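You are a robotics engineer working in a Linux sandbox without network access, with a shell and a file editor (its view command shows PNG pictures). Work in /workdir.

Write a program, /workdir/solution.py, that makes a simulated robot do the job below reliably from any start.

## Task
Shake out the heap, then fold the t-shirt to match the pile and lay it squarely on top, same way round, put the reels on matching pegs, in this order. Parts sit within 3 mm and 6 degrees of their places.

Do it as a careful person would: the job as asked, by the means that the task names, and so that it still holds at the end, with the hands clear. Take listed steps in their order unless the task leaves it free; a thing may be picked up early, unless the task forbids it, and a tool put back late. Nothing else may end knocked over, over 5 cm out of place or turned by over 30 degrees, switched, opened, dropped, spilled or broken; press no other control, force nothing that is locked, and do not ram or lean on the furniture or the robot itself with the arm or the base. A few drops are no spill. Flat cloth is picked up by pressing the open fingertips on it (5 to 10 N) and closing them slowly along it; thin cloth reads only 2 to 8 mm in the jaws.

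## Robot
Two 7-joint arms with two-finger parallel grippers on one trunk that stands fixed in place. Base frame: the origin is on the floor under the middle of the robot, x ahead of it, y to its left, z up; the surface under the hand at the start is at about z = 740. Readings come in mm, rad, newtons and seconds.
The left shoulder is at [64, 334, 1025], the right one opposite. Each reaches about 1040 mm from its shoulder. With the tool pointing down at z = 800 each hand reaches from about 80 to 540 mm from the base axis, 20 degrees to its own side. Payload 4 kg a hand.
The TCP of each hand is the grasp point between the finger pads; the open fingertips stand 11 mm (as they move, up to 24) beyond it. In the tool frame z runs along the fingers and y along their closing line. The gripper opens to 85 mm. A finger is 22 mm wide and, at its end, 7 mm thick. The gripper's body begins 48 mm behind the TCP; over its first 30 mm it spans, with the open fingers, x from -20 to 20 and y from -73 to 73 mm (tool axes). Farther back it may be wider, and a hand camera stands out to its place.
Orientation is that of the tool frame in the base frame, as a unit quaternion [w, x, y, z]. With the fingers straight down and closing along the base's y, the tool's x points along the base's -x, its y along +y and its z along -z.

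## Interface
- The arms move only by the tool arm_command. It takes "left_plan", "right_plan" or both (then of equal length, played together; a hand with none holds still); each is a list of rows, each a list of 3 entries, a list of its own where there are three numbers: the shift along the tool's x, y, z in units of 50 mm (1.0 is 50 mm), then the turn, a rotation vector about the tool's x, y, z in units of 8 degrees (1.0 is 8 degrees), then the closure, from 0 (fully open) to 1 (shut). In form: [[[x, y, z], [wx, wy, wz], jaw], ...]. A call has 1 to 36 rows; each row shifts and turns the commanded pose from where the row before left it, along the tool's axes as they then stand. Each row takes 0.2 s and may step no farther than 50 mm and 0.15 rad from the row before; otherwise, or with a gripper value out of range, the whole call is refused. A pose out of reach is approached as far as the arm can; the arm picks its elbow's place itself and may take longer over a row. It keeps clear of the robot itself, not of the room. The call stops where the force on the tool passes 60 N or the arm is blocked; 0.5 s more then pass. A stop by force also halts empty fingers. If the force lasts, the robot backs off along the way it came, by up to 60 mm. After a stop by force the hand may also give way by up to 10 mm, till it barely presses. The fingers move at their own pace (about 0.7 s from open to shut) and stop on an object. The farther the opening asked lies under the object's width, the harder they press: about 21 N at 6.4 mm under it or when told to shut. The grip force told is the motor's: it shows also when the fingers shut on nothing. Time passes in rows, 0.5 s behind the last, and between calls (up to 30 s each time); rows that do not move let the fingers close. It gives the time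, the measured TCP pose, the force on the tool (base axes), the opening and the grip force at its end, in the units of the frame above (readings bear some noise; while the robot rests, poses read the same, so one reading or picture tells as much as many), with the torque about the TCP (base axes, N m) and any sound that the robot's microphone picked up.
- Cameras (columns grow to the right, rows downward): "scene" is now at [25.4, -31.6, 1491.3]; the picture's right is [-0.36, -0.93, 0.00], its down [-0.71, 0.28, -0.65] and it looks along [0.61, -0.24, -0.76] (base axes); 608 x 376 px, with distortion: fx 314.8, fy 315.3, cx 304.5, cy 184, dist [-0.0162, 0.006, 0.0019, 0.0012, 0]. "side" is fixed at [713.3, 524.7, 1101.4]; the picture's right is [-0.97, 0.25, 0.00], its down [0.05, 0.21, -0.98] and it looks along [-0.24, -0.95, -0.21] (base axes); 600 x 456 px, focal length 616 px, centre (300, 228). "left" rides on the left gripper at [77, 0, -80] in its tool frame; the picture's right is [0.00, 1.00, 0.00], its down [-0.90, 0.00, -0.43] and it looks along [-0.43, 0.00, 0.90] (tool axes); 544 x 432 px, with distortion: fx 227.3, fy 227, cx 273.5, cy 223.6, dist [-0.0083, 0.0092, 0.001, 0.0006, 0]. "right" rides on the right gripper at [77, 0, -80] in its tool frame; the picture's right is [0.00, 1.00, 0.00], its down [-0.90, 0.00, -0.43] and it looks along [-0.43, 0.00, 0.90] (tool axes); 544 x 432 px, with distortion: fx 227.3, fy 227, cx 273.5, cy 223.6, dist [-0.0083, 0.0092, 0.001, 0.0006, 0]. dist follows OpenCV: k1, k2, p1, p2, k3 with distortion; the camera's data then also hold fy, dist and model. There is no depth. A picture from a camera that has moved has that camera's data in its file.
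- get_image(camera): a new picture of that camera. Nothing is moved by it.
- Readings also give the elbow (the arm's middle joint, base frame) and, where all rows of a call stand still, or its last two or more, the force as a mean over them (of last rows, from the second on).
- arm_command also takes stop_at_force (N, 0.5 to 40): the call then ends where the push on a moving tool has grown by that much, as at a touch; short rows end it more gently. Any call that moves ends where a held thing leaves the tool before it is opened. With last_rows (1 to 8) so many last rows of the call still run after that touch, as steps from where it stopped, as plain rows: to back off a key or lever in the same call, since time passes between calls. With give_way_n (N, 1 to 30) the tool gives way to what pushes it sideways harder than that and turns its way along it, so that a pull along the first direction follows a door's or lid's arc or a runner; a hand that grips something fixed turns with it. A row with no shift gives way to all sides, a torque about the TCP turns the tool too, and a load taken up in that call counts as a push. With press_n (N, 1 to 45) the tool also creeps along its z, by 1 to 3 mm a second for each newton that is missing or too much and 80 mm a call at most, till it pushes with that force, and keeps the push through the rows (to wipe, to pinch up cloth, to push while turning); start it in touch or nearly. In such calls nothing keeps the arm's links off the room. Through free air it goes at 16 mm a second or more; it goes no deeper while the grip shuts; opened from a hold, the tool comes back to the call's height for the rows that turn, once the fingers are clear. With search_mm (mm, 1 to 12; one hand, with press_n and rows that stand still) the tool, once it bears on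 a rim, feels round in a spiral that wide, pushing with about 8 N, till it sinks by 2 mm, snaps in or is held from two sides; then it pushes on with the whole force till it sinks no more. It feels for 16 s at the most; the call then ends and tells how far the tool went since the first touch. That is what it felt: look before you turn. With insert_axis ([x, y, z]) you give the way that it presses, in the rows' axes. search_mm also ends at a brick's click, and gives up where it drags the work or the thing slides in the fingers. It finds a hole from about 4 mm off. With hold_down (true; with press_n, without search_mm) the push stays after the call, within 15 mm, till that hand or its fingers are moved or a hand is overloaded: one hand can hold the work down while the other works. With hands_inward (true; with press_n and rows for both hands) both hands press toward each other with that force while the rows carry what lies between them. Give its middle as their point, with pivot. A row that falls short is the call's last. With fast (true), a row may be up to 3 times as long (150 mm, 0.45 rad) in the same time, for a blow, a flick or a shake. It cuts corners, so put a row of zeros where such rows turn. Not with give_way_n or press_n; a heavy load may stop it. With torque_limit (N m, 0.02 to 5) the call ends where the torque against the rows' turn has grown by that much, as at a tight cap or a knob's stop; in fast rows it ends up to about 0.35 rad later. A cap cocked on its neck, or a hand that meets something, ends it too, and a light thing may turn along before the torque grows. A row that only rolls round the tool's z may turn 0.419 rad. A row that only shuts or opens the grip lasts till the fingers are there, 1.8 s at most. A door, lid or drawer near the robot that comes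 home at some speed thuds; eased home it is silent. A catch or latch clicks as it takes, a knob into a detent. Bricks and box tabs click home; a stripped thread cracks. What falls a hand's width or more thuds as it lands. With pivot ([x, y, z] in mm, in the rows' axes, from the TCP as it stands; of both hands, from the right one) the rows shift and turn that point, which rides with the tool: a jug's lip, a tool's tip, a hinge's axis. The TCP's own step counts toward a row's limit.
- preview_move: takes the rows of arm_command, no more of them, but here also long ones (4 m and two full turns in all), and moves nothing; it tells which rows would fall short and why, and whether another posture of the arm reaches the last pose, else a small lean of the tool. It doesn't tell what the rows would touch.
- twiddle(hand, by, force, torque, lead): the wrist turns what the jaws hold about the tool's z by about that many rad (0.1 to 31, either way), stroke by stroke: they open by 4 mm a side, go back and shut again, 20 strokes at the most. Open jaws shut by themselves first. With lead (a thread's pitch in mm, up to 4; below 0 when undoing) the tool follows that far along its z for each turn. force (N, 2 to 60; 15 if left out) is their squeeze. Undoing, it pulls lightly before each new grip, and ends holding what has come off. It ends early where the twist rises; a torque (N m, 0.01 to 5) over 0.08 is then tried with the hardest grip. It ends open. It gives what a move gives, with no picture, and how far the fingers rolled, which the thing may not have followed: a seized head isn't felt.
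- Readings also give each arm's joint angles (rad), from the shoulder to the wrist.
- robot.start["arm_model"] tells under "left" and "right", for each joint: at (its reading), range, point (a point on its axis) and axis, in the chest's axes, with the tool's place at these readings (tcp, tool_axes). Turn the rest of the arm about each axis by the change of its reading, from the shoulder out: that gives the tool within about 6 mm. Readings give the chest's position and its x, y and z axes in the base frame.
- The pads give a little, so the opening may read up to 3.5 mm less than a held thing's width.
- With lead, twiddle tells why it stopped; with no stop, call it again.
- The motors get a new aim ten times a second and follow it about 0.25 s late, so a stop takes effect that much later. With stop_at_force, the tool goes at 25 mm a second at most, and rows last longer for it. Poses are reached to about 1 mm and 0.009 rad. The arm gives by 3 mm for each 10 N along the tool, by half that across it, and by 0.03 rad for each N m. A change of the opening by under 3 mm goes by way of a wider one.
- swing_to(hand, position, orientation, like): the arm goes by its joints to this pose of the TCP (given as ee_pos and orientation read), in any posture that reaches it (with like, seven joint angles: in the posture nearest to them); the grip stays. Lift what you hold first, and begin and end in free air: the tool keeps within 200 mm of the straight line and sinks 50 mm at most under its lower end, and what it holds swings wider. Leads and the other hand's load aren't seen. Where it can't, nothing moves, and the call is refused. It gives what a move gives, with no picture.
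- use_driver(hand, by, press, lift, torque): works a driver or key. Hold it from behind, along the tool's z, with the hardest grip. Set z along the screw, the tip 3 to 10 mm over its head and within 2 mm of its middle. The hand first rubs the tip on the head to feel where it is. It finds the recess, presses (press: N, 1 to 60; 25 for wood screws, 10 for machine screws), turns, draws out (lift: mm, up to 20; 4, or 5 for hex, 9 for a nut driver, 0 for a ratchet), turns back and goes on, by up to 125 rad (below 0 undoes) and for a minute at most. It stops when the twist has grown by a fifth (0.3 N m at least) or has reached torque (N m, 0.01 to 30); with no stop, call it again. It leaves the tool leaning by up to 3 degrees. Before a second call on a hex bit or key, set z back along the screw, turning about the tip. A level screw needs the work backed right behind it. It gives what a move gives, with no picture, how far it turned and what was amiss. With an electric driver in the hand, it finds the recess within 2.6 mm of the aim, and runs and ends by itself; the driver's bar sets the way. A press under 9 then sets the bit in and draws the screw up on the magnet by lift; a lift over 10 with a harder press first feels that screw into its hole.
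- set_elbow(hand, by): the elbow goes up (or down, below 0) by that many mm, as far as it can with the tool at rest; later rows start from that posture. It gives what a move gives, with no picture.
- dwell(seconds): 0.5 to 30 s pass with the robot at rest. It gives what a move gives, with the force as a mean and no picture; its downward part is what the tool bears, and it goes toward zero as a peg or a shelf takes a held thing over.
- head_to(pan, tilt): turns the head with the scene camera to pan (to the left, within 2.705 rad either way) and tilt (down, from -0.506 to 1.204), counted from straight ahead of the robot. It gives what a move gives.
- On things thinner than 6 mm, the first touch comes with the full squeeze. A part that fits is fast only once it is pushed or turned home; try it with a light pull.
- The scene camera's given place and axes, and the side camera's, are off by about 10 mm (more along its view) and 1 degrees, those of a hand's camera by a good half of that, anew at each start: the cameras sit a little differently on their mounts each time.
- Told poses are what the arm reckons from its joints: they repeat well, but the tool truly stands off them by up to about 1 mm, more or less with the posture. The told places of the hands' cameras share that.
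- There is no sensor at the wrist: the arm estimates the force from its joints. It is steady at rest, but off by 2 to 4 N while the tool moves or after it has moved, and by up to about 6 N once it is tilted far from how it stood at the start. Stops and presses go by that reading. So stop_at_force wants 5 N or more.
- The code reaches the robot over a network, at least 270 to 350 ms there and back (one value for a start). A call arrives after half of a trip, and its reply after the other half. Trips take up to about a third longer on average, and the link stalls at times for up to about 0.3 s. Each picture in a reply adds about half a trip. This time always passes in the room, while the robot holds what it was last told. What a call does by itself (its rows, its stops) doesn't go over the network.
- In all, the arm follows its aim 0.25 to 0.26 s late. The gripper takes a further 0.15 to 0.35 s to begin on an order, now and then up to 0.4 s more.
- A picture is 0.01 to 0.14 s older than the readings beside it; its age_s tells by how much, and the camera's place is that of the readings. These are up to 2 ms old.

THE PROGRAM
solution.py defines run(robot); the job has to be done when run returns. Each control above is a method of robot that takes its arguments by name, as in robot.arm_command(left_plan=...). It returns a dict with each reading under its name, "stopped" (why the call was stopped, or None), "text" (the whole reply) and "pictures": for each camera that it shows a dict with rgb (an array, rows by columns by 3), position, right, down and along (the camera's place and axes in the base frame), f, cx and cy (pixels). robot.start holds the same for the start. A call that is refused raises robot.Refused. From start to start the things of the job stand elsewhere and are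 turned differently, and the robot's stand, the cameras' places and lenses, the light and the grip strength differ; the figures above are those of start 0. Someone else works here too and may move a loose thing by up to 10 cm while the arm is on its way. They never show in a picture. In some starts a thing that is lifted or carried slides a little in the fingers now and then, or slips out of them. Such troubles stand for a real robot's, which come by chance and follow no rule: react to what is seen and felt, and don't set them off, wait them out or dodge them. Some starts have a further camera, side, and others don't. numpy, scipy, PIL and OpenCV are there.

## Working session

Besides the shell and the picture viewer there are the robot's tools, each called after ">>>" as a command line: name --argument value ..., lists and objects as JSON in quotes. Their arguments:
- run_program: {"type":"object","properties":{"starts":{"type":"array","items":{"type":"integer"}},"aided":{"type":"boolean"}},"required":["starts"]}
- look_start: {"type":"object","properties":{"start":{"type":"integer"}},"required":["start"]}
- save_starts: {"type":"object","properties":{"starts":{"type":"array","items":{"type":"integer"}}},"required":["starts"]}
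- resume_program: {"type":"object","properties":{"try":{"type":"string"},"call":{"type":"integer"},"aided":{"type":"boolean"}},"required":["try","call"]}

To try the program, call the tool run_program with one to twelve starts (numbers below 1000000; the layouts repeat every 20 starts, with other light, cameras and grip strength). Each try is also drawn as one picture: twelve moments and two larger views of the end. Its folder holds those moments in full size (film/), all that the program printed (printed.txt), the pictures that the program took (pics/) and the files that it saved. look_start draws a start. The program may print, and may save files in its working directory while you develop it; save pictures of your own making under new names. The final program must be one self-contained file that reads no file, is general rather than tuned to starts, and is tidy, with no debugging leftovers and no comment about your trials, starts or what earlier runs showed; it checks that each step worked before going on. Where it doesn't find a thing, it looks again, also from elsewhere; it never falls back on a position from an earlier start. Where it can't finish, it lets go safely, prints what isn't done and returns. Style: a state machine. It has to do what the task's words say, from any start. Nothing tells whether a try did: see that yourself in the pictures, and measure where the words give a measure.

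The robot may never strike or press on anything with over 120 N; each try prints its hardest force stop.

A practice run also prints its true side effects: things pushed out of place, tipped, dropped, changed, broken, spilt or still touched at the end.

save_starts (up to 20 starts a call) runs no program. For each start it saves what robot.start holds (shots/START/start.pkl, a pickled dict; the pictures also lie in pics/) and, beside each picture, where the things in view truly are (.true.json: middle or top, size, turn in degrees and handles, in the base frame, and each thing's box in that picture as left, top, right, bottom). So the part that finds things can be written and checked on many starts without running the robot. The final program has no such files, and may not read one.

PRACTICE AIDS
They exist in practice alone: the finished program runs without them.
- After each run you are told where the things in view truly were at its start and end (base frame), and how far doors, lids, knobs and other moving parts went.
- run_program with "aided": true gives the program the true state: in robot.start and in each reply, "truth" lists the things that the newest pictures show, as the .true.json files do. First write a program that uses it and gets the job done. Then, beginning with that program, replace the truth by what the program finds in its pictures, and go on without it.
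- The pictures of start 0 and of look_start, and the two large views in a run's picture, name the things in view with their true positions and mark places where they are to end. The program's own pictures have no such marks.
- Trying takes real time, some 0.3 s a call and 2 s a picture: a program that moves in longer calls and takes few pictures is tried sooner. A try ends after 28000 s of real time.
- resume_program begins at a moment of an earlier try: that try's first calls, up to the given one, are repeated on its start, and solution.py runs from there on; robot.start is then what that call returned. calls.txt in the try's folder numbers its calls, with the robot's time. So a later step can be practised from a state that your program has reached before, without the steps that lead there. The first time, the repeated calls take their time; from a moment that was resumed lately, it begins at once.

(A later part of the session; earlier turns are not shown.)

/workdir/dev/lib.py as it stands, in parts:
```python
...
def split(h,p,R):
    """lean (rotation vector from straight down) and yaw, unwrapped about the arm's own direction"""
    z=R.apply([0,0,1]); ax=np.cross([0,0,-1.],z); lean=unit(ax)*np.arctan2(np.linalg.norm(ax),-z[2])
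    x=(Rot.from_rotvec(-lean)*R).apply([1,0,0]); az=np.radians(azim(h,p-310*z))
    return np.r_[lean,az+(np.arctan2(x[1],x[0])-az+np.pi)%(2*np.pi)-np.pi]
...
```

```bash
cd /workdir; cat src/b_vision.py src/e_reels.py
```

```text
# ---------------------------------------------------------------------------------------------
# Pictures
# ---------------------------------------------------------------------------------------------

class Grid:
    """A raster over a level patch of the base frame: rows run along x, columns along y."""

    def __init__(self, low, high, step):
        self.low, self.step = np.array(low, float), step
        self.shape = tuple(int(n) for n in (np.array(high) - self.low) // step + 1)

    @classmethod
    def around(cls, centre, reach, step):
        return cls(centre[:2] - reach, centre[:2] + reach, step)

    def places(self, cells=None):
        cells = np.moveaxis(np.indices(self.shape), 0, -1) if cells is None else cells
        return self.low + self.step * np.asarray(cells, float)

    def cells(self, places):
        return (np.asarray(places, float) - self.low) / self.step

    def sample(self, image, places):
        cells = self.cells(places).reshape(-1, 2).T
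        return map_coordinates(image.astype(np.float32), cells, order=1).reshape(np.shape(places)[:-1])

    def filled(self, outline):
        corners = np.round(self.cells(outline)[:, ::-1] * 16).astype(np.int32)
        return cv2.fillPoly(np.zeros(self.shape, np.uint8), [corners], 1, shift=4) > 0

    def outlines(self, mask, least_area):
        """Anticlockwise outlines of the mask's patches, the largest first."""
        found, _ = cv2.findContours(mask.astype(np.uint8), cv2.RETR_EXTERNAL, cv2.CHAIN_APPROX_NONE)
        found = [self.places(c[:, 0, ::-1]) for c in found]
        found = [o if area(o) > 0 else o[::-1] for o in found if abs(area(o)) > least_area]
        return sorted(found, key=area, reverse=True)


def area(outline):
    x, y = outline.T
    return (x @ np.roll(y, -1) - y @ np.roll(x, -1)) / 2


def at_height(places, z):
    places = np.asarray(places, float)
    return np.concatenate([places, np.broadcast_to(z, places.shape[:-1])[..., None]], -1)


def disc(radius):
    return cv2.getStructuringElement(cv2.MORPH_ELLIPSE, (2 * radius + 1,) * 2)


class View:
    """A picture and its camera; mount is the camera's true turn (rad) and shift off its told place."""

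    def __init__(self, picture, mount=np.zeros(6)):
        self.rgb = picture["rgb"]
        self.told_place = np.array(picture["position"], float)
        self.told_axes = Rotation.from_matrix(np.array([picture[k] for k in ("right", "down", "along")]).T)
        self.focal = vec(picture["f"], picture.get("fy", picture["f"]))
        self.centre = vec(picture["cx"], picture["cy"])
        self.distortion = np.array(picture.get("dist", np.zeros(5)), float)
        self.remount(mount)

    def remount(self, mount):
        self.axes = (self.told_axes * Rotation.from_rotvec(mount[:3])).as_matrix()
        self.place = self.told_place + self.told_axes.apply(mount[3:])

    def pixels(self, points):
        local = (points - self.place) @ self.axes
        x, y = np.moveaxis(np.clip(local[..., :2] / np.maximum(local[..., 2:], 1e-3), -2.5, 2.5), -1, 0)
        k1, k2, p1, p2, _ = self.distortion
        r2 = x * x + y * y
        gain = 1 + k1 * r2 + k2 * r2 * r2
        return self.centre + self.focal * np.stack([x * gain + 2 * p1 * x * y + p2 * (r2 + 2 * x * x),
                                                    y * gain + 2 * p2 * x * y + p1 * (r2 + 2 * y * y)], -1)

    def on_level(self, pixels, z):
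        matrix = np.array([[self.focal[0], 0, self.centre[0]], [0, self.focal[1], self.centre[1]], [0, 0, 1]])
        flat = cv2.undistortPoints(np.reshape(pixels, (-1, 1, 2)).astype(float), matrix, self.distortion)
        rays = at_height(flat[:, 0], 1.0) @ self.axes.T
        return (self.place + rays * (z - self.place[2]) / rays[:, 2:])[:, :2].reshape(np.shape(pixels))

    def read(self, image, points):
        """The image's values where these points show; zero outside of it."""
        pixels = self.pixels(points).astype(np.float32)
        grid = pixels.reshape(-1, pixels.shape[-2], 2)
        values = cv2.remap(image, grid[..., 0], grid[..., 1], cv2.INTER_LINEAR)
        return values.reshape(pixels.shape[:-1] + image.shape[2:])

    def plan(self, image, grid, z):
        """The image as seen from straight above, for things at height z."""
        return self.read(image, at_height(grid.places(), z))

    def shows(self, points):
        return self.read(np.ones(self.rgb.shape[:2], np.float32), points) > 0.99

    def colour(self):
        """The picture with the cast taken out that the grey table and walls show."""
        rgb = cv2.GaussianBlur(self.rgb.astype(np.float32), (0, 0), 0.6) + 5
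        sample = np.log(rgb[::4, ::4].reshape(-1, 3))
        tint = sample - sample.mean(1, keepdims=True)
        grey = (sample.mean(1) > np.log(55)) & (sample.max(1) < np.log(250)) & (np.ptp(tint, axis=1) < 0.33)
        return rgb / np.exp(np.median(tint[grey], 0)).astype(np.float32) if grey.any() else rgb


# ---------------------------------------------------------------------------------------------
# Reels and pegs
# ---------------------------------------------------------------------------------------------

REEL_RADIUS, REEL_HEIGHT = 17.0, 36.0
REEL_TOP = TABLE + REEL_HEIGHT
BOARD_TOP, DISC_RADIUS, PEG_HEIGHT = TABLE + 12.5, 21.0, 34.0


def is_wood(colour):
    red, green, blue = np.moveaxis(np.log(np.maximum(colour, 1)), -1, 0)
    return (red - green > 0.06) & (red - green < 0.42) & (green - blue > 0.1) & (green - blue < 0.62)


def reel_holes(view, grid, z=REEL_TOP):
    """The middles of upright reels' tops at height z: dark holes ringed with pale wood."""
    colour = view.plan(view.colour, grid, z)
    light = cv2.GaussianBlur(np.log(colour[..., 0] + colour[..., 1] + 1), (0, 0), 1.2 / grid.step)
    wood = is_wood(colour).astype(np.float32)
    ring = np.round(towards(np.arange(0, 360, 30)) * 11 / grid.step).astype(int)
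    darkest = np.min([np.roll(light, r, (0, 1)) for r in ring], 0)
    wooden = np.mean([np.roll(wood, r, (0, 1)) for r in ring], 0)
    depth = np.where(wooden > 0.8, darkest - light, 0)
    peaks = (depth > 0.25) & (depth == cv2.dilate(depth, disc(int(14 / grid.step))))
    holes = []
    for hole in grid.places(np.argwhere(peaks)):
        for _ in range(2):
            places = Grid.around(hole, 9, 0.5).places()
            value = view.read(view.colour, at_height(places, z)).sum(-1)
            distance = length(places - hole)
            rim, core = np.median(value[(distance > 7.5) & (distance < 9)]), value[distance < 4].min()
            weight = np.clip((rim - value) / (rim - core + 1e-6) - 0.3, 0, 0.4) * (distance < 8) + 1e-9
            hole = np.tensordot(weight, places, 2) / weight.sum()
        holes.append(hole)
    return np.reshape(holes, (-1, 2))


def calibrate(views, sightings):
    """The camera's mount that makes the reels' holes agree between views, and the misfit in pixels.

    sightings holds, for each view, the holes as they show with the camera where it is told to be."""
    pixels = [view.pixels(at_height(holes, REEL_TOP)) for view, holes in zip(views, sightings)]
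    marks = max(sightings, key=len)
    pairs = [cKDTree(marks).query(holes) for holes in sightings]
    pairs = [(seen[gap < 24], index[gap < 24]) for seen, (gap, index) in zip(pixels, pairs)]
    slack = vec([np.radians(0.8)] * 3, 5, 5, 10)

    def misfit(values):
        points = at_height(values[6:].reshape(-1, 2), REEL_TOP)
        for view in views:
            view.remount(values[:6] * slack)
        errors = [(view.pixels(points[index]) - seen).ravel() for view, (seen, index) in zip(views, pairs)]
        return vec(*errors, 0.2 * values[:6])

    fit = least_squares(misfit, vec(np.zeros(6), marks.ravel()), loss="soft_l1", f_scale=0.5, max_nfev=25)
    return fit.x[:6] * slack, np.sqrt(np.mean(misfit(fit.x) ** 2))


def chroma(colour):
    """Hue and saturation as a vector: red lies along the first axis, grey at the origin."""
    return colour @ np.array([[1, -0.5, -0.5], [0, 0.866, -0.866]]).T / (colour.max(-1, keepdims=True) + 1e-6)


def wool_chroma(view, place, foot=TABLE):
    """The colour of a reel's side, the longer the better this view shows it."""
    offset = view.place[:2] - place
    slant = length(offset) / (view.place[2] - foot)
    around = place + 15 * towards(bearing(offset) + np.linspace(-35, 35, 7))
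    values = chroma(view.read(view.colour, np.stack([at_height(around, foot + z) for z in (8, 12, 16, 20)])))
    return np.mean(values * length(values)[..., None] ** 2, (0, 1)) * np.clip((slant - 0.15) / 0.25, 0, 1)


def fit_circle(view, centre, radius, z):
    """Moves a circle onto the sharpest change of colour around it; also gives the share that fits."""
    spokes, radii = towards(np.arange(0, 360, 7.5)), radius + np.arange(-5, 5.01, 0.25)
    for _ in range(3):
        places = centre + spokes[:, None] * radii[:, None]
        colour = np.sqrt(view.read(view.colour, at_height(places, z)))
        change = length(colour[:, 8:] - colour[:, :-8])
        edge = places[np.arange(len(spokes)), change.argmax(1) + 4]
        fit = least_squares(lambda v: vec(length(edge - v[:2]) - v[2], 0.7 * (v[2] - radius)), vec(centre, radius),
                            loss="cauchy", f_scale=0.6)
        centre = fit.x[:2]
    return centre, np.mean(np.abs(fit.fun) < 1.3)


def peg_discs(view, grid):
    """The coloured discs that the pegs stand on, as rows of x, y and hue."""
    colour = cv2.GaussianBlur(view.plan(view.colour, grid, BOARD_TOP), (0, 0), 1.0 / grid.step)
    root, values = np.sqrt(colour), chroma(colour)
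    brown = (length(values) > 0.15) & (np.abs(bearing(values) - 22) < 25)
    steps, insides, boards = [], [], []
    for spoke in towards(np.arange(0, 360, 22.5)):
        inner, outer = (np.round(spoke * (DISC_RADIUS + k) / grid.step).astype(int) for k in (-4, 4))
        steps.append(length(np.roll(root, inner, (0, 1)) - np.roll(root, outer, (0, 1))))
        insides.append(np.roll(values, inner, (0, 1)))
        boards.append(np.roll(brown, outer, (0, 1)))
    inside = np.mean(insides, 0)
    even = (np.mean(length(np.array(insides) - inside), 0) < 0.12) & (length(inside) > 0.3)
    score = np.where(even & (np.mean(boards, 0) > 0.7), np.sort(steps, 0)[3], 0).astype(np.float32)
    peaks = np.argwhere((score > 1.2) & (score == cv2.dilate(score, disc(int(DISC_RADIUS / grid.step)))))
    circles = [(*fit_circle(view, grid.places(cell), DISC_RADIUS, BOARD_TOP), inside[tuple(cell)]) for cell in peaks]
    return np.reshape([vec(centre, bearing(hue)) for centre, share, hue in circles if share > 0.6], (-1, 3))


# ---------------------------------------------------------------------------------------------
# Looking with the hands' cameras
# ---------------------------------------------------------------------------------------------

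TABLE_GRID = Grid((200, -680), (960, 520), 1.5)
SEARCH_PLACES = [(560, -470), (700, -480), (400, -480), (560, -250), (750, -200), (350, -200), (560, 0)]


class Eyes:
    """Takes pictures; the right hand's camera is calibrated on the reels and does the measuring."""

    def __init__(self, arms):
        self.arms = arms
        self.mounts = {RIGHT: np.zeros(6)}

    def view(self, camera):
        picture = self.arms.robot.get_image(camera=camera)["pictures"][camera]
        return View(picture, self.mounts.get(camera, np.zeros(6)))

    def look(self, hand, target, distance, **stance):
        other = LEFT if hand == RIGHT else RIGHT
        self.arms.travel(hand, vantage(hand, target, distance, beside=self.arms.poses([other]), **stance))
        if self.arms.opening[hand] < FULL_OPENING:
            self.arms.set_opening([hand], FULL_OPENING)
        return self.view(hand)

    def calibrate(self):
        """Finds the reels, calibrates on them and returns the middle of their group."""
        for place in SEARCH_PLACES:
            holes = reel_holes(self.look(RIGHT, vec(place, REEL_TOP), 220), TABLE_GRID)
            if len(holes) < 3:
                continue
            middle = vec(np.median(holes, 0), REEL_TOP)
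            outward = bearing(middle - SHOULDER[RIGHT])
            views = [self.look(RIGHT, middle, distance, yaws=[outward + turn], lean=tilt * towards(outward))
                     for distance, turn, tilt in ((170, -115, 0), (130, 0, 22), (110, 110, 0), (260, 40, 10))]
            sightings = [reel_holes(view, Grid.around(middle, 280, 1.5)) for view in views]
            if sum(len(holes) >= 3 for holes in sightings) >= 3:
                mount, misfit = calibrate(views, sightings)
                if misfit < 1.0:
                    self.mounts[RIGHT] = mount
                    return middle[:2]
        raise Setback("the reels were not found, so the camera could not be calibrated")


# ---------------------------------------------------------------------------------------------
# Putting reels on pegs
# ---------------------------------------------------------------------------------------------

REEL_OPENING, GRIP_HEIGHT, GRIP_DEPTH = 48.0, 21.0, 12.0
SEATED_TOP = BOARD_TOP + REEL_HEIGHT
CARRY_RISE = BOARD_TOP + REEL_HEIGHT + 10 - TABLE


def reel_pose(place, foot, tilt, yaws):
    """Poses that hold an upright reel standing at this place and height, leaning along the yaw."""
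    yaws = np.asarray(yaws, float)[..., None]
    poses = np.concatenate([vec(place, foot + GRIP_HEIGHT) + 0 * yaws, tilt * towards(yaws[..., 0]), yaws], -1)
    poses[..., :3] += GRIP_DEPTH * rotation_of(poses).apply([0, 0, 1])
    return poses


def plan_reel_grip(place, peg, others):
    """The lean and the yaws at both ends that keep the arm in reach and the fingers off other things."""
    best = None
    for tilt in (0, 8, -8, 15, -15, 19, -19, 24, -24):
        ends = []
        for end in (place, peg):
            yaws = bearing(end - SHOULDER[RIGHT][:2]) + np.arange(-130, 131, 10)
            cost = arm_shape(RIGHT, reel_pose(end, TABLE + CARRY_RISE, tilt, yaws))[1]
            near = others[length(others - end) > 12] - end
            for k, yaw in enumerate(yaws):
                outside = np.maximum(np.abs(turned(near, -yaw)) - (15, REEL_OPENING / 2 + 9), 0)
                cost[k] += (max(REEL_RADIUS + 7 - length(outside).min(initial=99), 0) / 2) ** 2
            ends.append((yaws, cost))
        (picks, pick_cost), (puts, put_cost) = ends
        total = pick_cost[:, None] + put_cost + ((picks[:, None] - puts) / 50) ** 2 + (tilt / 15) ** 2
        i, j = np.unravel_index(np.argmin(total), total.shape)
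        if best is None or total[i, j] < best[0]:
            best = total[i, j], tilt, picks[i], puts[j]
    return best[1:]


class ReelWork:
    """Finds pegs and reels and moves one reel at a time, with the right hand."""

    def __init__(self, arms, eyes, middle):
        self.arms, self.eyes, self.middle = arms, eyes, middle
        self.pegs = np.zeros((0, 3))
        self.reels = np.zeros((0, 3))

    def find_pegs(self):
        for place in [self.middle + (110, 0)] + SEARCH_PLACES:
            rough = peg_discs(self.eyes.look(RIGHT, vec(place, BOARD_TOP), 230), TABLE_GRID)
            if len(rough) < 2:
                continue
            board = vec(rough[:, :2].mean(0), BOARD_TOP)
            outward = bearing(board - SHOULDER[RIGHT])
            found = [peg_discs(self.eyes.look(RIGHT, board, 115, yaws=[outward + turn]), Grid.around(board, 170, 1.5))
                     for turn in (-25, 60)]
            self.pegs = merged(np.vstack(found), 8)
            if len(self.pegs) >= len(rough):
                return
        raise Setback("the pegs were not found")

    def find_reels(self, wanted):
        """Looks for the reels that still stand on the table, from more places while hues are missing."""
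        holes, views = np.zeros((0, 2)), []
        stances = [(self.middle, (0, -22)), (self.middle, (24, 0))] + [(p, (10, -10)) for p in SEARCH_PLACES]
        for count, (place, lean) in enumerate(stances):
            views.append(self.eyes.look(RIGHT, vec(place, REEL_TOP), 190, lean=lean))
            holes = np.vstack([holes, reel_holes(views[-1], TABLE_GRID)])
            places = [p for p in merged(holes, 14) if length(self.pegs[:, :2] - p).min() > 28]
            wool = [sum(wool_chroma(view, p) for view in views) for p in places]
            self.reels = np.reshape([vec(p, bearing(w)) for p, w in zip(places, wool)], (-1, 3))
            if count and all(self.reel_for(peg) is not None for peg in wanted):
                return

    def reel_for(self, peg):
        """The index of the reel whose hue is nearest to this peg's, and nearer to it than to any other."""
        gaps = np.abs(wrap(self.reels[:, None, 2] - self.pegs[:, 2]))
        fitting = [k for k in np.argsort(gaps[:, peg]) if gaps[k].argmin() == peg and gaps[k, peg] < 25]
        return fitting[0] if fitting else None

    def hole_near(self, place, z, reach):
        holes = reel_holes(self.eyes.view(RIGHT), Grid.around(place, 45, 1.0), z)
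        holes = holes[length(holes - place) < reach]
        return holes[0] if len(holes) else None

    def pick(self, index, peg):
        """Takes up a reel; returns the pose that would seat it on the peg."""
        arms, place, target = self.arms, self.reels[index, :2], self.pegs[peg, :2]
        tilt, yaw, put_yaw = plan_reel_grip(place, target, np.vstack([self.reels, self.pegs])[:, :2])
        arms.travel(RIGHT, reel_pose(place, TABLE + 110, tilt, yaw))
        arms.move({RIGHT: reel_pose(place, TABLE + 48, tilt, yaw), "open": REEL_OPENING, "rows": 3})
        place = self.hole_near(place, REEL_TOP, 8)
        if place is None:
            raise Setback("the reel is not where it was")
        if arms.move({RIGHT: reel_pose(place, TABLE + 36, tilt, yaw)}, {RIGHT: reel_pose(place, TABLE, tilt, yaw)},
                     stop_at_force=8):
            raise Setback("the fingers met something beside the reel")
        arms.move({RIGHT: None, "open": 0, "rows": 2})
        if abs(arms.width(RIGHT) - 2 * REEL_RADIUS + 2) > 4:
            raise Setback("the fingers did not close on the reel")
        self.reels = np.delete(self.reels, index, 0)
        self.hover = reel_pose(target, TABLE + CARRY_RISE, tilt, put_yaw)
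        if arms.move({RIGHT: reel_pose(place, TABLE + CARRY_RISE, tilt, yaw), "rows": 2}, {RIGHT: self.hover}):
            raise Setback("the reel was lost on the way")

    def put(self, peg):
        arms, target = self.arms, self.pegs[peg, :2]
        hole = self.hole_near(target, REEL_TOP + CARRY_RISE, 15)
        if hole is None:
            raise Setback("the reel does not show in the hand")
        above = arms.pose(RIGHT) + vec(target - hole, 0, 0, 0, 0)
        seated = above - vec(0, 0, TABLE + CARRY_RISE - BOARD_TOP - 0.5, 0, 0, 0)
        arms.move({RIGHT: above, "rows": 2}, {RIGHT: seated}, stop_at_force=8)
        if arms.pose(RIGHT)[2] > seated[2] + 16:
            down = arms.rotation(RIGHT).inv().apply([0, 0, -1]).tolist()
            arms.move({RIGHT: None, "rows": 3}, press_n=8, search_mm=6, insert_axis=down)
        if arms.pose(RIGHT)[2] > seated[2] + 16:
            raise Setback("the reel did not go onto its peg")
        self.let_go()

    def let_go(self):
        self.arms.set_opening([RIGHT], REEL_OPENING - 4)
        self.arms.move({**shifted(self.arms.poses([RIGHT]), 0, 0, 62), "rows": 3})


def merged(rows, reach):
    """Averages the rows whose first two entries lie within reach of each other."""
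    groups = []
    for row in rows:
        group = next((g for g in groups if length(g[0][:2] - row[:2]) < reach), None)
        if group is None:
            groups.append([row])
        else:
            group.append(row)
    return np.reshape([np.median(group, 0) for group in groups], (-1, rows.shape[1]))
```

```bash
cd /workdir; cat dev/exp8.py; cat dev/hooks.py dev/exp9.py dev/P.py dev/show.py dev/fake.py
```

```text
TP=dict(H=(130,378),h=(-130,378),S=(-214,110),s=(214,110),N=(0,14))
def run(robot):
    spy=Spy(robot); a=Arms(spy); S=START
    L,R=LEFT,RIGHT
    def T():
        t=spy.shirt(); return np.array(t['own_corners']+[t['neck']],float)
    def pic(cam,tag): spy.tag=tag; spy.get_image(camera=cam)
    def rest(hs=HANDS): a.move({h:reach_for(h,REST[h]) for h in hs},pace=FAST)
    def look(c,tag,H=400,yaw=0):
        p=vec(c[:2],TABLE+H); d=towards(yaw)
        a.move({L:reach_for(L,REST[L])},pace=FAST) if length(a.pose(L)[:3]-REST[L])>30 else 0
        a.move({R:reach_for(R,p+vec(-25*d,-125),yaw,22*d),'open':85},pace=FAST); pic(R,tag)
    def plan(paths,closings,hands=None):
        """paths: per grip list of (x,y,z,lx,ly,turn)"""
        best=None
        for hs in ([hands] if hands else itertools.permutations(HANDS,len(paths))):
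            for sides in itertools.product((90,-90),repeat=len(paths)):
                yaws=[unwound(h,vec(p[0][:5],c+s))[5] for h,p,c,s in zip(hs,paths,closings,sides)]
                out=[];tot=0;prev=None
                for i in range(len(paths[0])):
                    prev,c=settle({h:p[i]+vec(0,0,0,0,0,y) for h,p,y in zip(hs,paths,yaws)},level=i==0,before=prev); out.append(prev); tot+=c
                if best is None or tot<best[0]: best=(tot,out)
        log('plan',round(best[0],1),[{h[0]:np.round(p[3:]).astype(int).tolist() for h,p in o.items()} for o in (best[1][0],best[1][-1])]); return best[1]
    def pinch(ps,w,top=5):
        cur=a.poses(ps); ps={h:vec(p[:2],TABLE,p[3:]) for h,p in ps.items()}
        a.move({**shifted(ps,0,0,130),'open':w},{**shifted(ps,0,0,top+10),'rows':2},pace=FAST)
        for h in ps: a.move({h:ps[h]-vec(0,0,6,0,0,0),'rows':3},stop_at_force=6)
        a.move({**shifted(a.poses(ps),0,0,1),'open':0},dict.fromkeys(ps))
    def release(hs,sweep=None,w=40):
        a.set_opening(hs,w); ps=a.poses(hs)
        if sweep: ps={h:p+vec(sweep[h],0,0,0,0) for h,p in ps.items()}
        a.move({**ps,'rows':2 if sweep else 1},{**shifted(ps,0,0,40),'rows':1},shifted(ps,0,0,150),pace=FAST)
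    def shake(hs):
        ps=a.poses(hs); a.move(*[shifted(ps,0,0,dz) for dz in (-100,-100,0,0,-100,-100,0)],pace=FAST)
    def strip(h,p,q,top):
        y=a.pose(h)[5]; p0=a.pose(h)
        a.move({h:reach_for(h,p0[:3]+vec(0,0,130),y)},{h:reach_for(h,vec(p,top))},pace=BRISK); shake([h])
        a.move(*[{h:reach_for(h,vec(p+(q-p)*t,top+(770-top)*min(1,t/0.9)))} for t in (0.3,0.6,0.9,1)])
    def inward(k):
        C=T()[:,:2]; return unit(C.mean(0)-C[k])
    def corner(k,n,w=42,depth=22): return T()[k,:2]+n*(depth-w/2)
    # calibration views
    c=np.mean([t['centre'] for t in spy.truth if 'reel' in t['name']],0)[:2]
    rest([L])
    for i,(dx,z,yaw,ln) in enumerate(((0,960,-130,0),(-60,880,-20,25),(20,880,70,0),(-90,1000,-20,22))):
        a.move({R:reach_for(R,vec(c+(dx,0),z),yaw,ln*towards(yaw))},pace=FAST); pic(R,f'c{i}')
    pile=[t for t in spy.truth if 'folded' in t['name']]
    look(T().mean(0)-vec(40,0,0),'heap')
    a.move({R:reach_for(R,(480,120,980),60,30*towards(60))},pace=FAST); pic(R,'pile')
    pile=max([t for t in spy.truth if 'folded' in t['name']],key=lambda t:t['centre'][2]); rest([R])
    c=np.array(spy.shirt()['centre'][:2])+vec(-20,0)+vec(S%3-1,S//3%3-1)*20
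    p=reach_for(L,vec(c,771),-40+40*(S%3)); a.move({**shifted({L:p},0,0,130),'open':85},{L:p},pace=FAST); a.set_opening([L],0)
    strip(L,vec(620,-170),vec(320,-30),1130); hp=a.pose(L)[:2]; release([L],w=70); look(vec(430,-110),'strip1')
    k=np.argmax(length(T()[:4,:2]-hp)); n=inward(k); rest([R])
    pinch(plan([[vec(corner(k,n),TABLE,0,0,0)]],[bearing(n)],(L,))[0],42)
    strip(L,vec(620,-260),vec(260,110),1230); hp=a.pose(L)[:2]
    a.move({R:reach_for(R,(480,-220,960),0,(20,0))},pace=FAST); pic(R,'strip2')
    k=np.argmax(length(T()[:4,:2]-hp)); n=inward(k); g=corner(k,n)
    pinch(plan([[vec(g,TABLE,0,0,0)]],[bearing(n)],(R,))[0],42)
    def lay_path(gap,hang,axis,end,drag,low=10):
        """frames (centre,z) ; hands end at `end`, moving along axis"""
        d=towards(axis); run_=hang+drag
        return [(end-d*run_,TABLE+hang+25),(end-d*run_*0.66,TABLE+hang*0.66),(end-d*run_*0.33,TABLE+hang*0.3),(end-d*25,TABLE+low+12),(end,TABLE+low)]
    gap=min(440,length(g-hp)*1.04+10); ps=a.poses(); prev=None; fr=[]
    for c,z in [(vec(520,-100),1050)]+lay_path(gap,290,180,vec(270,-100),50):
        prev,_=settle({h:vec(c+(0,sg*gap/2),z,0,0,ps[h][5]) for h,sg in((L,1),(R,-1))},before=prev); fr.append(prev)
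    a.move(shifted(ps,0,0,130),fr[0],pace=BRISK); shake(HANDS); a.move(*fr[1:]); release(HANDS,{L:vec(-10,25),R:vec(-10,-25)})
    look(vec(400,-100),'diag')
    def spread(ks,ns,gap,hang,axis,end,drag,hands,shaken,tag,closings=None):
        gs=[corner(k,n) for k,n in zip(ks,ns)]; b0=bearing(gs[0]-gs[1]); side=towards(axis+90)
        paths=[[vec(g,TABLE,0,0,0),vec(g,TABLE+130,0,0,0)] for g in gs]
        b1=axis+90; ref=90 if hands[0]==L else -90; turn=wrap(b1-ref)-wrap(b0-ref)
        for c,z in [(vec(470,-100),TABLE+hang+50)]+lay_path(gap,hang,axis,end,drag):
            for p,sg in zip(paths,(1,-1)): p.append(vec(c+sg*side*gap/2,z,0,0,turn))
        fr=plan(paths,closings or [bearing(n) for n in ns],hands); pinch(fr[0],42)
        a.move(fr[1],fr[2],pace=BRISK)
        if shaken: shake(HANDS)
        pic('scene',tag+'hang')
        a.move({**fr[3],'pace':BRISK},*fr[4:]); release(HANDS,{h:25*unit(towards(axis)+sg*side*0.6) for h,sg in zip(hands,(1,-1))})
        look(T().mean(0),tag)
    C=T()
    if length(C[0]-C[1])<245 or abs(length(C[0]-C[2])-length(C[1]-C[3]))>70 or abs(length(C[0]-C[3])-length(C[1]-C[2]))>70:
        ks=sorted((2,3),key=lambda k:C[k,1]); ns=[unit(C[4,:2]-C[k,:2])*0.5+inward(k) for k in ks]; ns=[unit(n) for n in ns]
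        spread(ks,ns,395,290,180,vec(270,-100),40,(R,L),True,'sleeves')
    for rep in range(2):
        C=T(); hands=(L,R) if C[0,1]>C[1,1] else (R,L); axis=0 if hands[0]==L else 180
        e=unit(C[0,:2]-C[1,:2]); m=turned(e,90); m*=np.sign(m@(C[2:,:2].mean(0)-C[0,:2]))
        ns=[unit(m-e),unit(m+e)]
        spread((0,1),ns,232,360,axis,vec(640 if axis==0 else 260,-110),70,hands,(S+rep)%2,f'hem{rep}')
        C=T(); log('FLAT',spy.shirt()['lies_open'],length(C[2]-C[3]),length(C[0]-C[3]),length(C[1]-C[2]))
        if length(C[2]-C[3])>400: break
    else: return
    ax=bearing(C[:2,:2].mean(0)-C[2:4,:2].mean(0)); org=C[:4,:2].mean(0)-towards(ax)*244
    W=lambda u,d: org+turned((d,u),ax); U=towards(ax+90); D=towards(ax)
    for i,sg in enumerate((1,-1)):
        V=(S+i)%3; uf=83; w=36
        paths=[];cl=[]
        for k,edge in ((0 if sg>0 else 1,0),(3 if sg>0 else 2,1)):
            g=T()[k,:2]+(-D*12 if not edge else D*22-sg*U*14)   # 7 inside the rendered edge
            if V<2: held=g-sg*U*15; tcp=held+sg*U*w/2; cl.append(ax+90)
            else: held=tcp=g-sg*U*4-(D*8 if not edge else 0); cl.append(ax)
            l=(held-org)@U*sg-uf; base=held-sg*U*l
            p=[vec(tcp,TABLE,(sg*U*0 if V<2 else -sg*U*20),0)]
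            for th in (40,80,120,155,180):
                t=th/180; ln=(0,35*t,-20+65*t)[V]
                p.append(vec(base+sg*U*l*np.cos(np.radians(th)),TABLE+4+0.8*l*np.sin(np.radians(th))+t*(10+6*i),sg*U*ln,0))
            paths.append(p)
        log('side variant',V); fr=plan(paths,cl); pinch(fr[0],w); a.move(*[{**f,'rows':2} for f in fr[1:]]); pic('scene',f'side{i}held')
        release(HANDS,{h:-sg*U*22 for h in HANDS},30); look(W(0,190),f'side{i}')
    paths=[]; w=44; df=203
    for sg in (1,-1):
        held=W(sg*62,10+30); p=[vec(held-D*w/2,TABLE,0,0,0)]; l=df-40
        for th in (35,70,105,140,165,180):
            t=th/180; p.append(vec(W(sg*62,df-l*np.cos(np.radians(th))),TABLE+6+0.85*l*np.sin(np.radians(th))+t*20,-D*30*t*(S%2),0))
        paths.append(p)
    fr=plan(paths,[ax,ax]); pinch(fr[0],w,16); a.move(*[{**f,'rows':2} for f in fr[1:]]); pic('scene','halfheld')
    release(HANDS,{h:D*25 for h in HANDS},34); look(W(0,290),'half',330)
    C=T(); t=spy.shirt(); log(t); cs=np.array(t['corners'])[:,:2]; dd=(cs-org)@D; d0,d1=dd.min(),dd.max(); u0=((cs-org)@U).mean()
    V=S//2%4; pa=pile['yaw']+90; pc=np.array(pile['centre'][:2]); log('carry variant',V,pile)
    us=(0,) if V in(0,3) else (60,-60); e=-1 if V<2 else 1
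    if len(us)==2 and abs(wrap(pa-ax))>90: pa+=180
    turn=wrap(pa-ax); P=lambda u,d:pc+turned((d,u),pa); w=60; dep=40; half=(d1-d0)/2; paths=[]
    for u in us:
        g=W(u0+u,(d0+d1)/2+e*(half-dep+w/2)); dh=e*(half-dep); ln=-e*towards(pa)*30
        paths.append([vec(g,TABLE,0,0,0),vec(g-e*D*30,TABLE+90,0,0,0),vec(g-e*D*60,TABLE+240,0,0,turn*0.3),vec(P(u,dh-e*190),781+190,ln,turn),vec(P(u,dh-e*110),781+90,ln,turn),vec(P(u,dh-e*30),781+25,ln,turn),vec(P(u,dh),781+10,ln,turn)])
    fr=plan(paths,[ax]*len(us),(L,) if len(us)==1 else None)
    if len(us)==1: rest([R])
    pinch(fr[0],w,35); a.move(*fr[1:3]); pic('scene','carry'); a.move(fr[3]); pic('scene','carry2'); a.move(*[{**f,'rows':3} for f in fr[4:]]); pic('scene','carry3')
    release(list(fr[0]),{h:e*towards(pa)*15 for h in fr[0]},50); rest([R])
    a.move({L:reach_for(L,vec(pc-(25,0),970),0,(22,0)),'open':85},pace=FAST); pic(L,'end'); log(spy.shirt()); rest([L]); pic('scene','end')
import os, re, time, pickle
START=int((re.search(r'start(\d+)',os.getcwd()) or [0,0])[1])
CALLS=[]
def log(*a):
    with open('log.txt','a') as f: print(*a,file=f)
def swivel(h,r):
    q=r[h+'_orientation']; w=np.array(r[h+'_ee_pos'])-Rotation.from_quat([*q[1:],q[0]]).apply([0,0,310])-SHOULDER[h]; a=unit(w); up=unit(vec(0,0,1)-a*a[2]); e=np.array(r[h+'_elbow'])-SHOULDER[h]
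    return np.degrees(np.arctan2(e@np.cross(up,a),e@up))
class Spy:
    cloth=True
    def __init__(s,robot):
        s._r=robot; s.start=robot.start; s.Refused=robot.Refused; s.n=0; s.k=0; s.t0=time.time(); s.last=robot.start; s.truth=robot.start.get('truth'); s.tag=''
    def shirt(s):
        t=[t for t in s.truth or [] if 'mended' in t['name']]
        return t[0] if t else None
    def __getattr__(s,name):
        def call(**k):
            import sys
            fr=sys._getframe(1); names=[]
            while fr and len(names)<3:
                if fr.f_code.co_name not in('move','<lambda>','run'): names.append(fr.f_code.co_name)
                fr=fr.f_back
            c0=time.process_time()
            try: r=getattr(s._r,name)(**k)
            except s.Refused as e:
                log('REFUSED',name,str(e)[:300]); raise
            s.n+=1; s.truth=r.get('truth') or s.truth
            if name=='get_image':
                s.k+=1; cam=k['camera']; fn=f'p{s.k:02d}_{cam}_{s.tag or names[-1]}.pkl'
                CALLS.append(None); pickle.dump(dict(pic=r['pictures'][cam],truth=s.truth,r={k:v for k,v in s.last.items() if k not in('pictures','arm_model')}),open(fn,'wb'))
                log(f'#{s.n}',fn); return r
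            if name=='preview_move': return r
            CALLS.append((name,k,{x:v for x,v in r.items() if x not in('pictures','arm_model')})); pickle.dump(CALLS,open('calls.pk','wb')) if len(CALLS)%10==0 else 0
            s.last=r; f=lambda v:','.join(str(int(round(x))) for x in v); t=s.shirt() if s.cloth else None
            hs=[h for h in('left','right') if h+'_plan' in k or k.get('hand')==h]
            log(f"#{s.n} t={r['clock']} R{time.time()-s.t0:.0f} {'<'.join(names[:2])}",*[f"{h[0]}:{f(r[h+'_ee_pos'])} w{r[h+'_grip_width']} F{f(r[h+'_contact_force'])} e{swivel(h,r):.0f}" for h in hs],(r['stopped'] or '')[:90].replace('the force on the tool changed','F'),*[l[:260] for l in r['text'].split('\n') if 'reach' in l or 'sound' in l or 'meet' in l],
                ('| '+' '.join(f(p) for p in t['own_corners']+[t['neck']])+f" o{t['lies_open']} z{t['top_z']:.0f}") if t else '')
            return r
        return call
def run(robot):
    spy=Spy(robot); spy.cloth=False; a=Arms(spy); e=Eyes(a); a.rest(LEFT)
    mid=e.calibrate(); log('mount',e.mounts[RIGHT].round(3)); pickle.dump(e.mounts[RIGHT],open('mount.pkl','wb'))
    w=ReelWork(a,e,mid); w.find_pegs(); log('pegs',w.pegs.round(1).tolist())
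    todo=list(np.argsort(-length(w.pegs[:,:2]-SHOULDER[RIGHT][:2]))); w.find_reels(todo); log('reels',w.reels.round(1).tolist()); fails=0
    while todo and fails<4:
        try:
            k=w.reel_for(todo[0])
            if k is None: raise Setback('no reel')
            w.pick(k,todo[0]); log('  held',[ (t['name'][:3],t['centre'],t['tilt']) for t in spy.truth if 'reel' in t['name'] and t['centre'][2]>790]); w.put(todo[0]); todo.pop(0)
        except Setback as x:
            log('SETBACK',x,[(t['name'][:3],t['centre'],t['tilt']) for t in spy.truth if 'reel' in t['name']]); fails+=1; e.view(RIGHT); w.let_go(); w.find_reels(todo)
    for d,ln in ((120,(14,0)),(150,(20,-20))): e.look(RIGHT,vec(w.pegs[:,:2].mean(0),SEATED_TOP),d,lean=ln)
    log('END',[(t['name'][:3],t['centre'],t['tilt']) for t in spy.truth if 'reel' in t['name']]); a.rest(RIGHT)
import glob,pickle,time,sys
for f in sorted(glob.glob('/workdir/src/[a-z]_*.py')): exec(compile(open(f).read(),f,'exec'))
def load(f): return pickle.load(open(glob.glob(f)[0] if '*' in f else f,'rb'))
def tr(d,name): return [t for t in d['truth'] or [] if name in t['name']]
def mosaic(ims,cols,out):
    h=max(i.shape[0] for i in ims); w=max(i.shape[1] for i in ims); o=np.zeros((h*((len(ims)-1)//cols+1),w*cols,3),np.uint8)
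    for k,i in enumerate(ims): o[k//cols*h:k//cols*h+i.shape[0],k%cols*w:k%cols*w+i.shape[1]]=i
    cv2.imwrite(out,o[:,:,::-1])
import sys,glob; sys.path.insert(0,'/workdir/dev')
from lib import *
# show.py out mode cols files... ; mode raw | ortho | crop
out,mode,cols=sys.argv[1],sys.argv[2],int(sys.argv[3])
ims=[]
for f in sys.argv[4:]:
    d=pickle.load(open(f,'rb')); c=Cam(d['pic'])
    t=[t for t in (d['truth'] or []) if 'mended' in t['name']]
    pts=np.array(t[0]['own_corners']+[t[0]['neck']]) if t else np.zeros((0,3))
    if mode.startswith('ortho'):
        x0,x1,y0,y1,res=map(float,mode.split(':')[1:]) if ':' in mode else (170,800,-420,280,1.5)
        im=c.ortho(x0,x1,y0,y1,res)[:,:,::-1].copy(); uv=np.c_[(y1-pts[:,1])/res,(x1-pts[:,0])/res]
        for x in range(0,1000,100): cv2.line(im,(0,int((x1-x)/res)),(6,int((x1-x)/res)),(0,0,255)); cv2.putText(im,str(x),(7,int((x1-x)/res)+4),0,0.35,(0,0,255))
        for y in range(-700,700,100): cv2.line(im,(int((y1-y)/res),im.shape[0]-6),(int((y1-y)/res),im.shape[0]),(0,0,255)); cv2.putText(im,str(y),(int((y1-y)/res)-10,im.shape[0]-8),0,0.35,(0,0,255))
    elif mode=='crop':
        u=c.px(np.array(t[0]['centre'])); r=c.K[0,0]*300/np.linalg.norm(t[0]['centre']-c.c); s=420/(2*r)
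        im=cv2.warpAffine(c.rgb[:,:,::-1].copy(),np.array([[s,0,210-s*u[0]],[0,s,210-s*u[1]]]),(420,420),flags=cv2.INTER_CUBIC); uv=(c.px(pts)-u)*s+210
    else:
        im=np.zeros((432,608,3),np.uint8); x=c.rgb[:432,:608,::-1]; im[:x.shape[0],:x.shape[1]]=x; uv=c.px(pts)
    for p,n in zip(uv,'HhSsN'): cv2.circle(im,tuple(map(int,p)),2,(0,0,255),-1); cv2.putText(im,n,(int(p[0])+3,int(p[1])),0,0.4,(0,255,255))
    cv2.putText(im,f.replace('runs/','').replace('.pkl',''),(3,12),0,0.4,(255,255,255)); ims.append(im)
while len(ims)%cols: ims.append(np.zeros_like(ims[0]))
cv2.imwrite(out,np.vstack([np.hstack(ims[i:i+cols]) for i in range(0,len(ims),cols)]))
# kinematic stand-in for catching slips of the pen before a real run
import pickle,numpy as np,copy
from scipy.spatial.transform import Rotation as Rot
class Fake:
    class Refused(Exception): pass
    def __init__(s,truths,pic):
        s.start=pickle.load(open('/workdir/shots/12/start.pkl','rb')); s.r=dict(s.start); s.truths=truths; s.pic=pic; s.start['truth']=truths(0); s.k=0
    def arm_command(s,**k):
        r=dict(s.r); r['stopped']=None; r['text']=''
        for h in('left','right'):
            if h+'_plan' in k:
                p=np.array(r[h+'_ee_pos'],float); q=r[h+'_orientation']; R=Rot.from_quat([*q[1:],q[0]]); m=3 if k.get('fast') else 1
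                assert len(k[h+'_plan'])<=36
                for sh,t,j in k[h+'_plan']:
                    assert np.linalg.norm(sh)<=m and np.linalg.norm(t)*8<=np.degrees(0.15*m),(sh,t)
                    p=p+R.apply(np.array(sh)*50); R=R*Rot.from_rotvec(np.radians(np.array(t)*8))
                q=R.as_quat(); r[h+'_ee_pos']=p.tolist(); r[h+'_orientation']=[q[3],*q[:3]]; r[h+'_grip_width']=max(3,85*(1-j)); n=len(k[h+'_plan'])
        r['clock']=round(r['clock']+0.2*n+0.9,1); r['truth']=s.truths(s.k); s.r=r; return r
    def swing_to(s,hand,position,orientation,like=None):
        s.r=dict(s.r); s.r[hand+'_ee_pos']=position; s.r[hand+'_orientation']=orientation; return s.r
    def head_to(s,**k): return s.r
    def get_image(s,camera): s.k+=1; return dict(s.r,pictures={camera:s.pic},truth=s.truths(s.k))
```

```bash
cd /workdir; for s in 8 9 10 12 15; do echo == $s; cat runs/009_start$s/printed.txt | cut -c1-220 | head -40; done; ls runs/009_start9 | head -80
```

```text
== 8
== 9
== 10
== 12
== 15
calls.pk
calls.txt
film
film.png
log.txt
mount.pkl
p01_right_calibrate.pkl
p02_right_calibrate.pkl
p03_right_calibrate.pkl
p04_right_calibrate.pkl
p05_right_calibrate.pkl
p06_right_find_pegs.pkl
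p07_right_find_pegs.pkl
p08_right_find_pegs.pkl
p09_right_find_reels.pkl
p10_right_find_reels.pkl
p11_right_pick.pkl
p12_right_put.pkl
p13_right_pick.pkl
p14_right__run_code.pkl
p15_right_find_reels.pkl
p16_right_find_reels.pkl
p17_right_pick.pkl
p18_right_put.pkl
p19_right_pick.pkl
p20_right_put.pkl
p21_right__run_code.pkl
p22_right_find_reels.pkl
p23_right_find_reels.pkl
p24_right_find_reels.pkl
p25_right_find_reels.pkl
p26_right_find_reels.pkl
p27_right_find_reels.pkl
p28_right_find_reels.pkl
p29_right_find_reels.pkl
p30_right_find_reels.pkl
p31_right__run_code.pkl
p32_right_find_reels.pkl
p33_right_find_reels.pkl
p34_right_find_reels.pkl
p35_right_find_reels.pkl
p36_right_find_reels.pkl
p37_right_find_reels.pkl
p38_right_find_reels.pkl
p39_right_find_reels.pkl
p40_right_find_reels.pkl
p41_right__run_code.pkl
p42_right_find_reels.pkl
p43_right_find_reels.pkl
p44_right_find_reels.pkl
p45_right_find_reels.pkl
p46_right_find_reels.pkl
p47_right_find_reels.pkl
p48_right_find_reels.pkl
p49_right_find_reels.pkl
p50_right_find_reels.pkl
p51_right_<module>.pkl
p52_right_<module>.pkl
pics
printed.txt
solution.py
```

```bash
cd /workdir; for s in 8 9 10 11 12 14 15 16 17 19; do echo == $s; grep -E "^pegs|^reels" runs/009_start$s/log.txt | python3 -c "
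import sys,ast
for l in sys.stdin:
    k,v=l.split(' ',1); print(k,[round(x[2]) for x in ast.literal_eval(v)])"; grep -E "SETBACK|REFUSED" runs/009_start$s/log.txt | cut -c1-50|tr '\n' ';'; echo; done; cut -c1-150 runs/009_start9/log.txt | head -60
```

```text
== 8
pegs [22, 0, 124, 47, -87, -136]
reels [-137, 109, -88, 22, 6, 50]
SETBACK the reel does not show in the hand [('blu';SETBACK the reel does not show in the hand [('blu';SETBACK no reel [('blu', [822.0, -424.0, 770.0], 0;SETBACK no reel [('blu', [822.0, -424.0, 770.0], 0;
== 9
pegs [22, 0, 125, 47, -86, -136]
reels [-137, 123, 23, -86, 4, 47]
SETBACK the reel is not where it was [('blu', [398;SETBACK the reel does not show in the hand [('blu';SETBACK no reel [('blu', [822.0, -425.0, 770.0], 0;SETBACK no reel [('blu', [822.0, -425.0, 770.0], 0;
== 10
pegs [22, 0, 125, 47, -86, -136]
reels [-138, 124, 22, 48, -90, 6]
SETBACK the reel is not where it was [('blu', [502;SETBACK the reel does not show in the hand [('blu';SETBACK no reel [('blu', [822.0, -424.0, 770.0], 0;SETBACK no reel [('blu', [822.0, -424.0, 770.0], 0;
== 11
pegs [-1, 21, 125, 46, -87, -137]
reels [-136, 125, 23, -90, 4, 48]
SETBACK the reel does not show in the hand [('blu';SETBACK no reel [('blu', [822.0, -424.0, 770.0], 0;SETBACK no reel [('blu', [822.0, -424.0, 770.0], 0;SETBACK no reel [('blu', [822.0, -424.0, 770.0], 0;
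== 12
pegs [22, 0, 47, 124, -136, -86]
reels [-136, 22, -84, 123, 4, 47]
SETBACK the reel does not show in the hand [('blu';SETBACK no reel [('blu', [822.0, -424.0, 770.0], 0;SETBACK no reel [('blu', [822.0, -424.0, 770.0], 0;SETBACK no reel [('blu', [822.0, -424.0, 770.0], 0;
== 14
pegs [22, 0, 124, 47, -86, -135]
reels [-137, 23, 46, 123, 8, -88]
SETBACK the reel is not where it was [('blu', [822;SETBACK the reel does not show in the hand [('blu';SETBACK no reel [('blu', [822.0, -424.0, 770.0], 0;SETBACK no reel [('blu', [822.0, -424.0, 770.0], 0;
== 15
pegs [22, 0, 126, 48, -88, -136]
reels [-136, 24, -88, 130, 3, 50]
SETBACK the reel is not where it was [('blu', [449;SETBACK the reel does not show in the hand [('blu';SETBACK no reel [('blu', [742.0, -447.0, 769.0], 9;SETBACK no reel [('blu', [742.0, -447.0, 769.0], 9;
== 16
pegs [22, -1, 126, 48, -89, -136]
reels [-134, -84, 23, 9, 119, 48]
SETBACK the reel does not show in the hand [('blu';SETBACK no reel [('blu', [822.0, -424.0, 770.0], 0;SETBACK no reel [('blu', [822.0, -424.0, 770.0], 0;SETBACK no reel [('blu', [822.0, -424.0, 770.0], 0;
== 17
pegs [21, -1, 126, 47, -136, -87]
reels [-136, 128, -85, 23, 4, 47]
SETBACK the reel does not show in the hand [('blu';SETBACK no reel [('blu', [822.0, -424.0, 770.0], 0;SETBACK the reel is not where it was [('blu', [822;SETBACK no reel [('blu', [822.0, -424.0, 770.0], 0;
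== 19
pegs [0, 21, 124, 47, -136, -86]
reels [-135, 117, 22, -84, 6, 46]
SETBACK the reel does not show in the hand [('blu';SETBACK the reel is not where it was [('blu', [822;SETBACK the reel is not where it was [('blu', [822;SETBACK the reel is not where it was [('blu', [822;
#1 t=7.6 R9 travel<rest l:440,470,984 w85.2 F0,2,0 e1  
#2 t=15.6 R20 travel<look r:560,-470,1020 w85.2 F0,1,1 e-2  
#3 p01_right_calibrate.pkl
#4 t=23.1 R31 travel<look r:597,-465,970 w85.2 F1,0,2 e-2  
#5 p02_right_calibrate.pkl
#6 t=30.5 R43 travel<look r:541,-451,919 w85.2 F-1,-1,1 e-1  
#7 p03_right_calibrate.pkl
#8 t=37.6 R53 travel<look r:596,-465,910 w85.2 F0,1,0 e-2  
#9 p04_right_calibrate.pkl
#10 t=42.8 R65 travel<look r:548,-453,1057 w85.2 F0,0,1 e-1  
#11 p05_right_calibrate.pkl
mount [ 1.000e-03  1.000e-03 -3.000e-03 -3.260e-01 -2.384e+00  9.692e+00]
#12 t=46.3 R73 travel<look r:682,-485,1004 w85.2 F-1,1,1 e-2  
#13 p06_right_find_pegs.pkl
#14 t=49.9 R79 travel<look r:754,-450,891 w85.2 F-1,0,0 e-3  
#15 p07_right_find_pegs.pkl
#16 t=55.9 R88 travel<look r:754,-451,891 w85.2 F0,0,1 e-4  
#17 p08_right_find_pegs.pkl
pegs [[718.6, -476.0, 21.5], [718.9, -423.9, 0.2], [770.7, -476.1, 124.9], [770.9, -424.2, 47.1], [822.7, -476.4, -85.6], [822.9, -424.4, -136.5]]
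#18 t=62.0 R96 travel<look r:597,-385,975 w85.2 F0,0,0 e-1  
#19 p09_right_find_reels.pkl
#20 t=65.9 R103 travel<look r:520,-465,976 w85.2 F0,1,1 e-1  
#21 p10_right_find_reels.pkl
reels [[473.6, -408.5, -136.7], [520.1, -509.4, 123.1], [572.5, -420.7, 22.7], [619.0, -545.2, -85.7], [649.0, -401.0, 3.5], [685.1, -537.0, 46.8]]
#22 t=69.9 R110 travel<pick r:616,-543,882 w85.2 F-2,0,0 e-1  
#23 t=71.4 R113 pick<<module> r:616,-542,821 w48.4 F0,0,0 e0  
#24 p11_right_pick.pkl
#25 t=74.8 R118 pick<<module> r:616,-543,772 w48.4 F0,0,0 e2  
#26 t=77.0 R122 pick<<module> r:616,-543,772 w33.5 F0,0,0 e2  
#27 t=79.3 R128 pick<<module> r:820,-473,831 w33.5 F0,-1,-1 e-0  
  held [('pur', [823.0, -475.0, 816.0], 0)]
#28 p12_right_put.pkl
#29 t=83.1 R135 put<<module> r:818,-474,785 w33.5 F0,0,0 e-0  
#30 t=84.5 R138 set_opening<let_go r:818,-474,785 w44.3 F0,0,0 e0  
#31 t=86.0 R140 let_go<put r:818,-473,848 w44.3 F0,-1,1 e-0  
#32 t=90.8 R146 travel<pick r:471,-405,883 w44.3 F0,0,0 e-0  
#33 t=92.2 R149 pick<<module> r:471,-405,820 w48.4 F0,1,1 e3  
#34 p13_right_pick.pkl
SETBACK the reel is not where it was [('blu', [398.0, -443.0, 758.0], 0), ('gre', [520.0, -510.0, 758.0], 0), ('ora', [572.0, -421.0, 758.0], 0), ('pu
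#35 p14_right__run_code.pkl
#36 t=94.7 R155 set_opening<let_go r:471,-405,820 w44.3 F0,1,0 e3  
#37 t=96.2 R157 let_go<<module> r:471,-405,882 w44.3 F0,0,0 e-0  
#38 t=99.7 R162 travel<look r:597,-384,975 w44.3 F1,0,1 e-2  
#39 t=101.6 R165 set_opening<look r:597,-385,975 w84.9 F0,0,1 e-2  
#40 p15_right_find_reels.pkl
#41 t=105.5 R171 travel<look r:519,-466,976 w84.9 F-1,0,0 e-1  
#42 p16_right_find_reels.pkl
#43 t=113.1 R182 travel<pick r:398,-438,883 w84.9 F0,1,0 e-0  
#44 t=114.6 R184 pick<<module> r:398,-437,820 w48.0 F0,0,0 e2  
#45 p17_right_pick.pkl
#46 t=118.0 R190 pick<<module> r:397,-439,773 w48.0 F0,0,1 e8  
#47 t=119.8 R192 pick<<module> r:397,-439,773 w32.9 F0,-1,1 e8  
#48 t=123.1 R201 pick<<module> r:821,-422,832 w32.9 F-1,0,1 e-16  
  held [('blu', [824.0, -425.0, 817.0], 0)]
#49 p18_right_put.pkl
#50 t=126.8 R211 put<<module> r:819,-421,786 w32.9 F0,0,1 e-16  
#51 t=128.3 R215 set_opening<let_go r:819,-421,787 w44.0 F0,0,1 e-16  
#52 t=129.9 R217 let_go<put r:819,-421,848 w44.0 F-1,0,1 e-16  
#53 t=133.8 R222 travel<pick r:519,-508,884 w44.0 F1,0,1 e-1  
#54 t=135.3 R225 pick<<module> r:520,-507,820 w48.0 F0,1,1 e-1  
```

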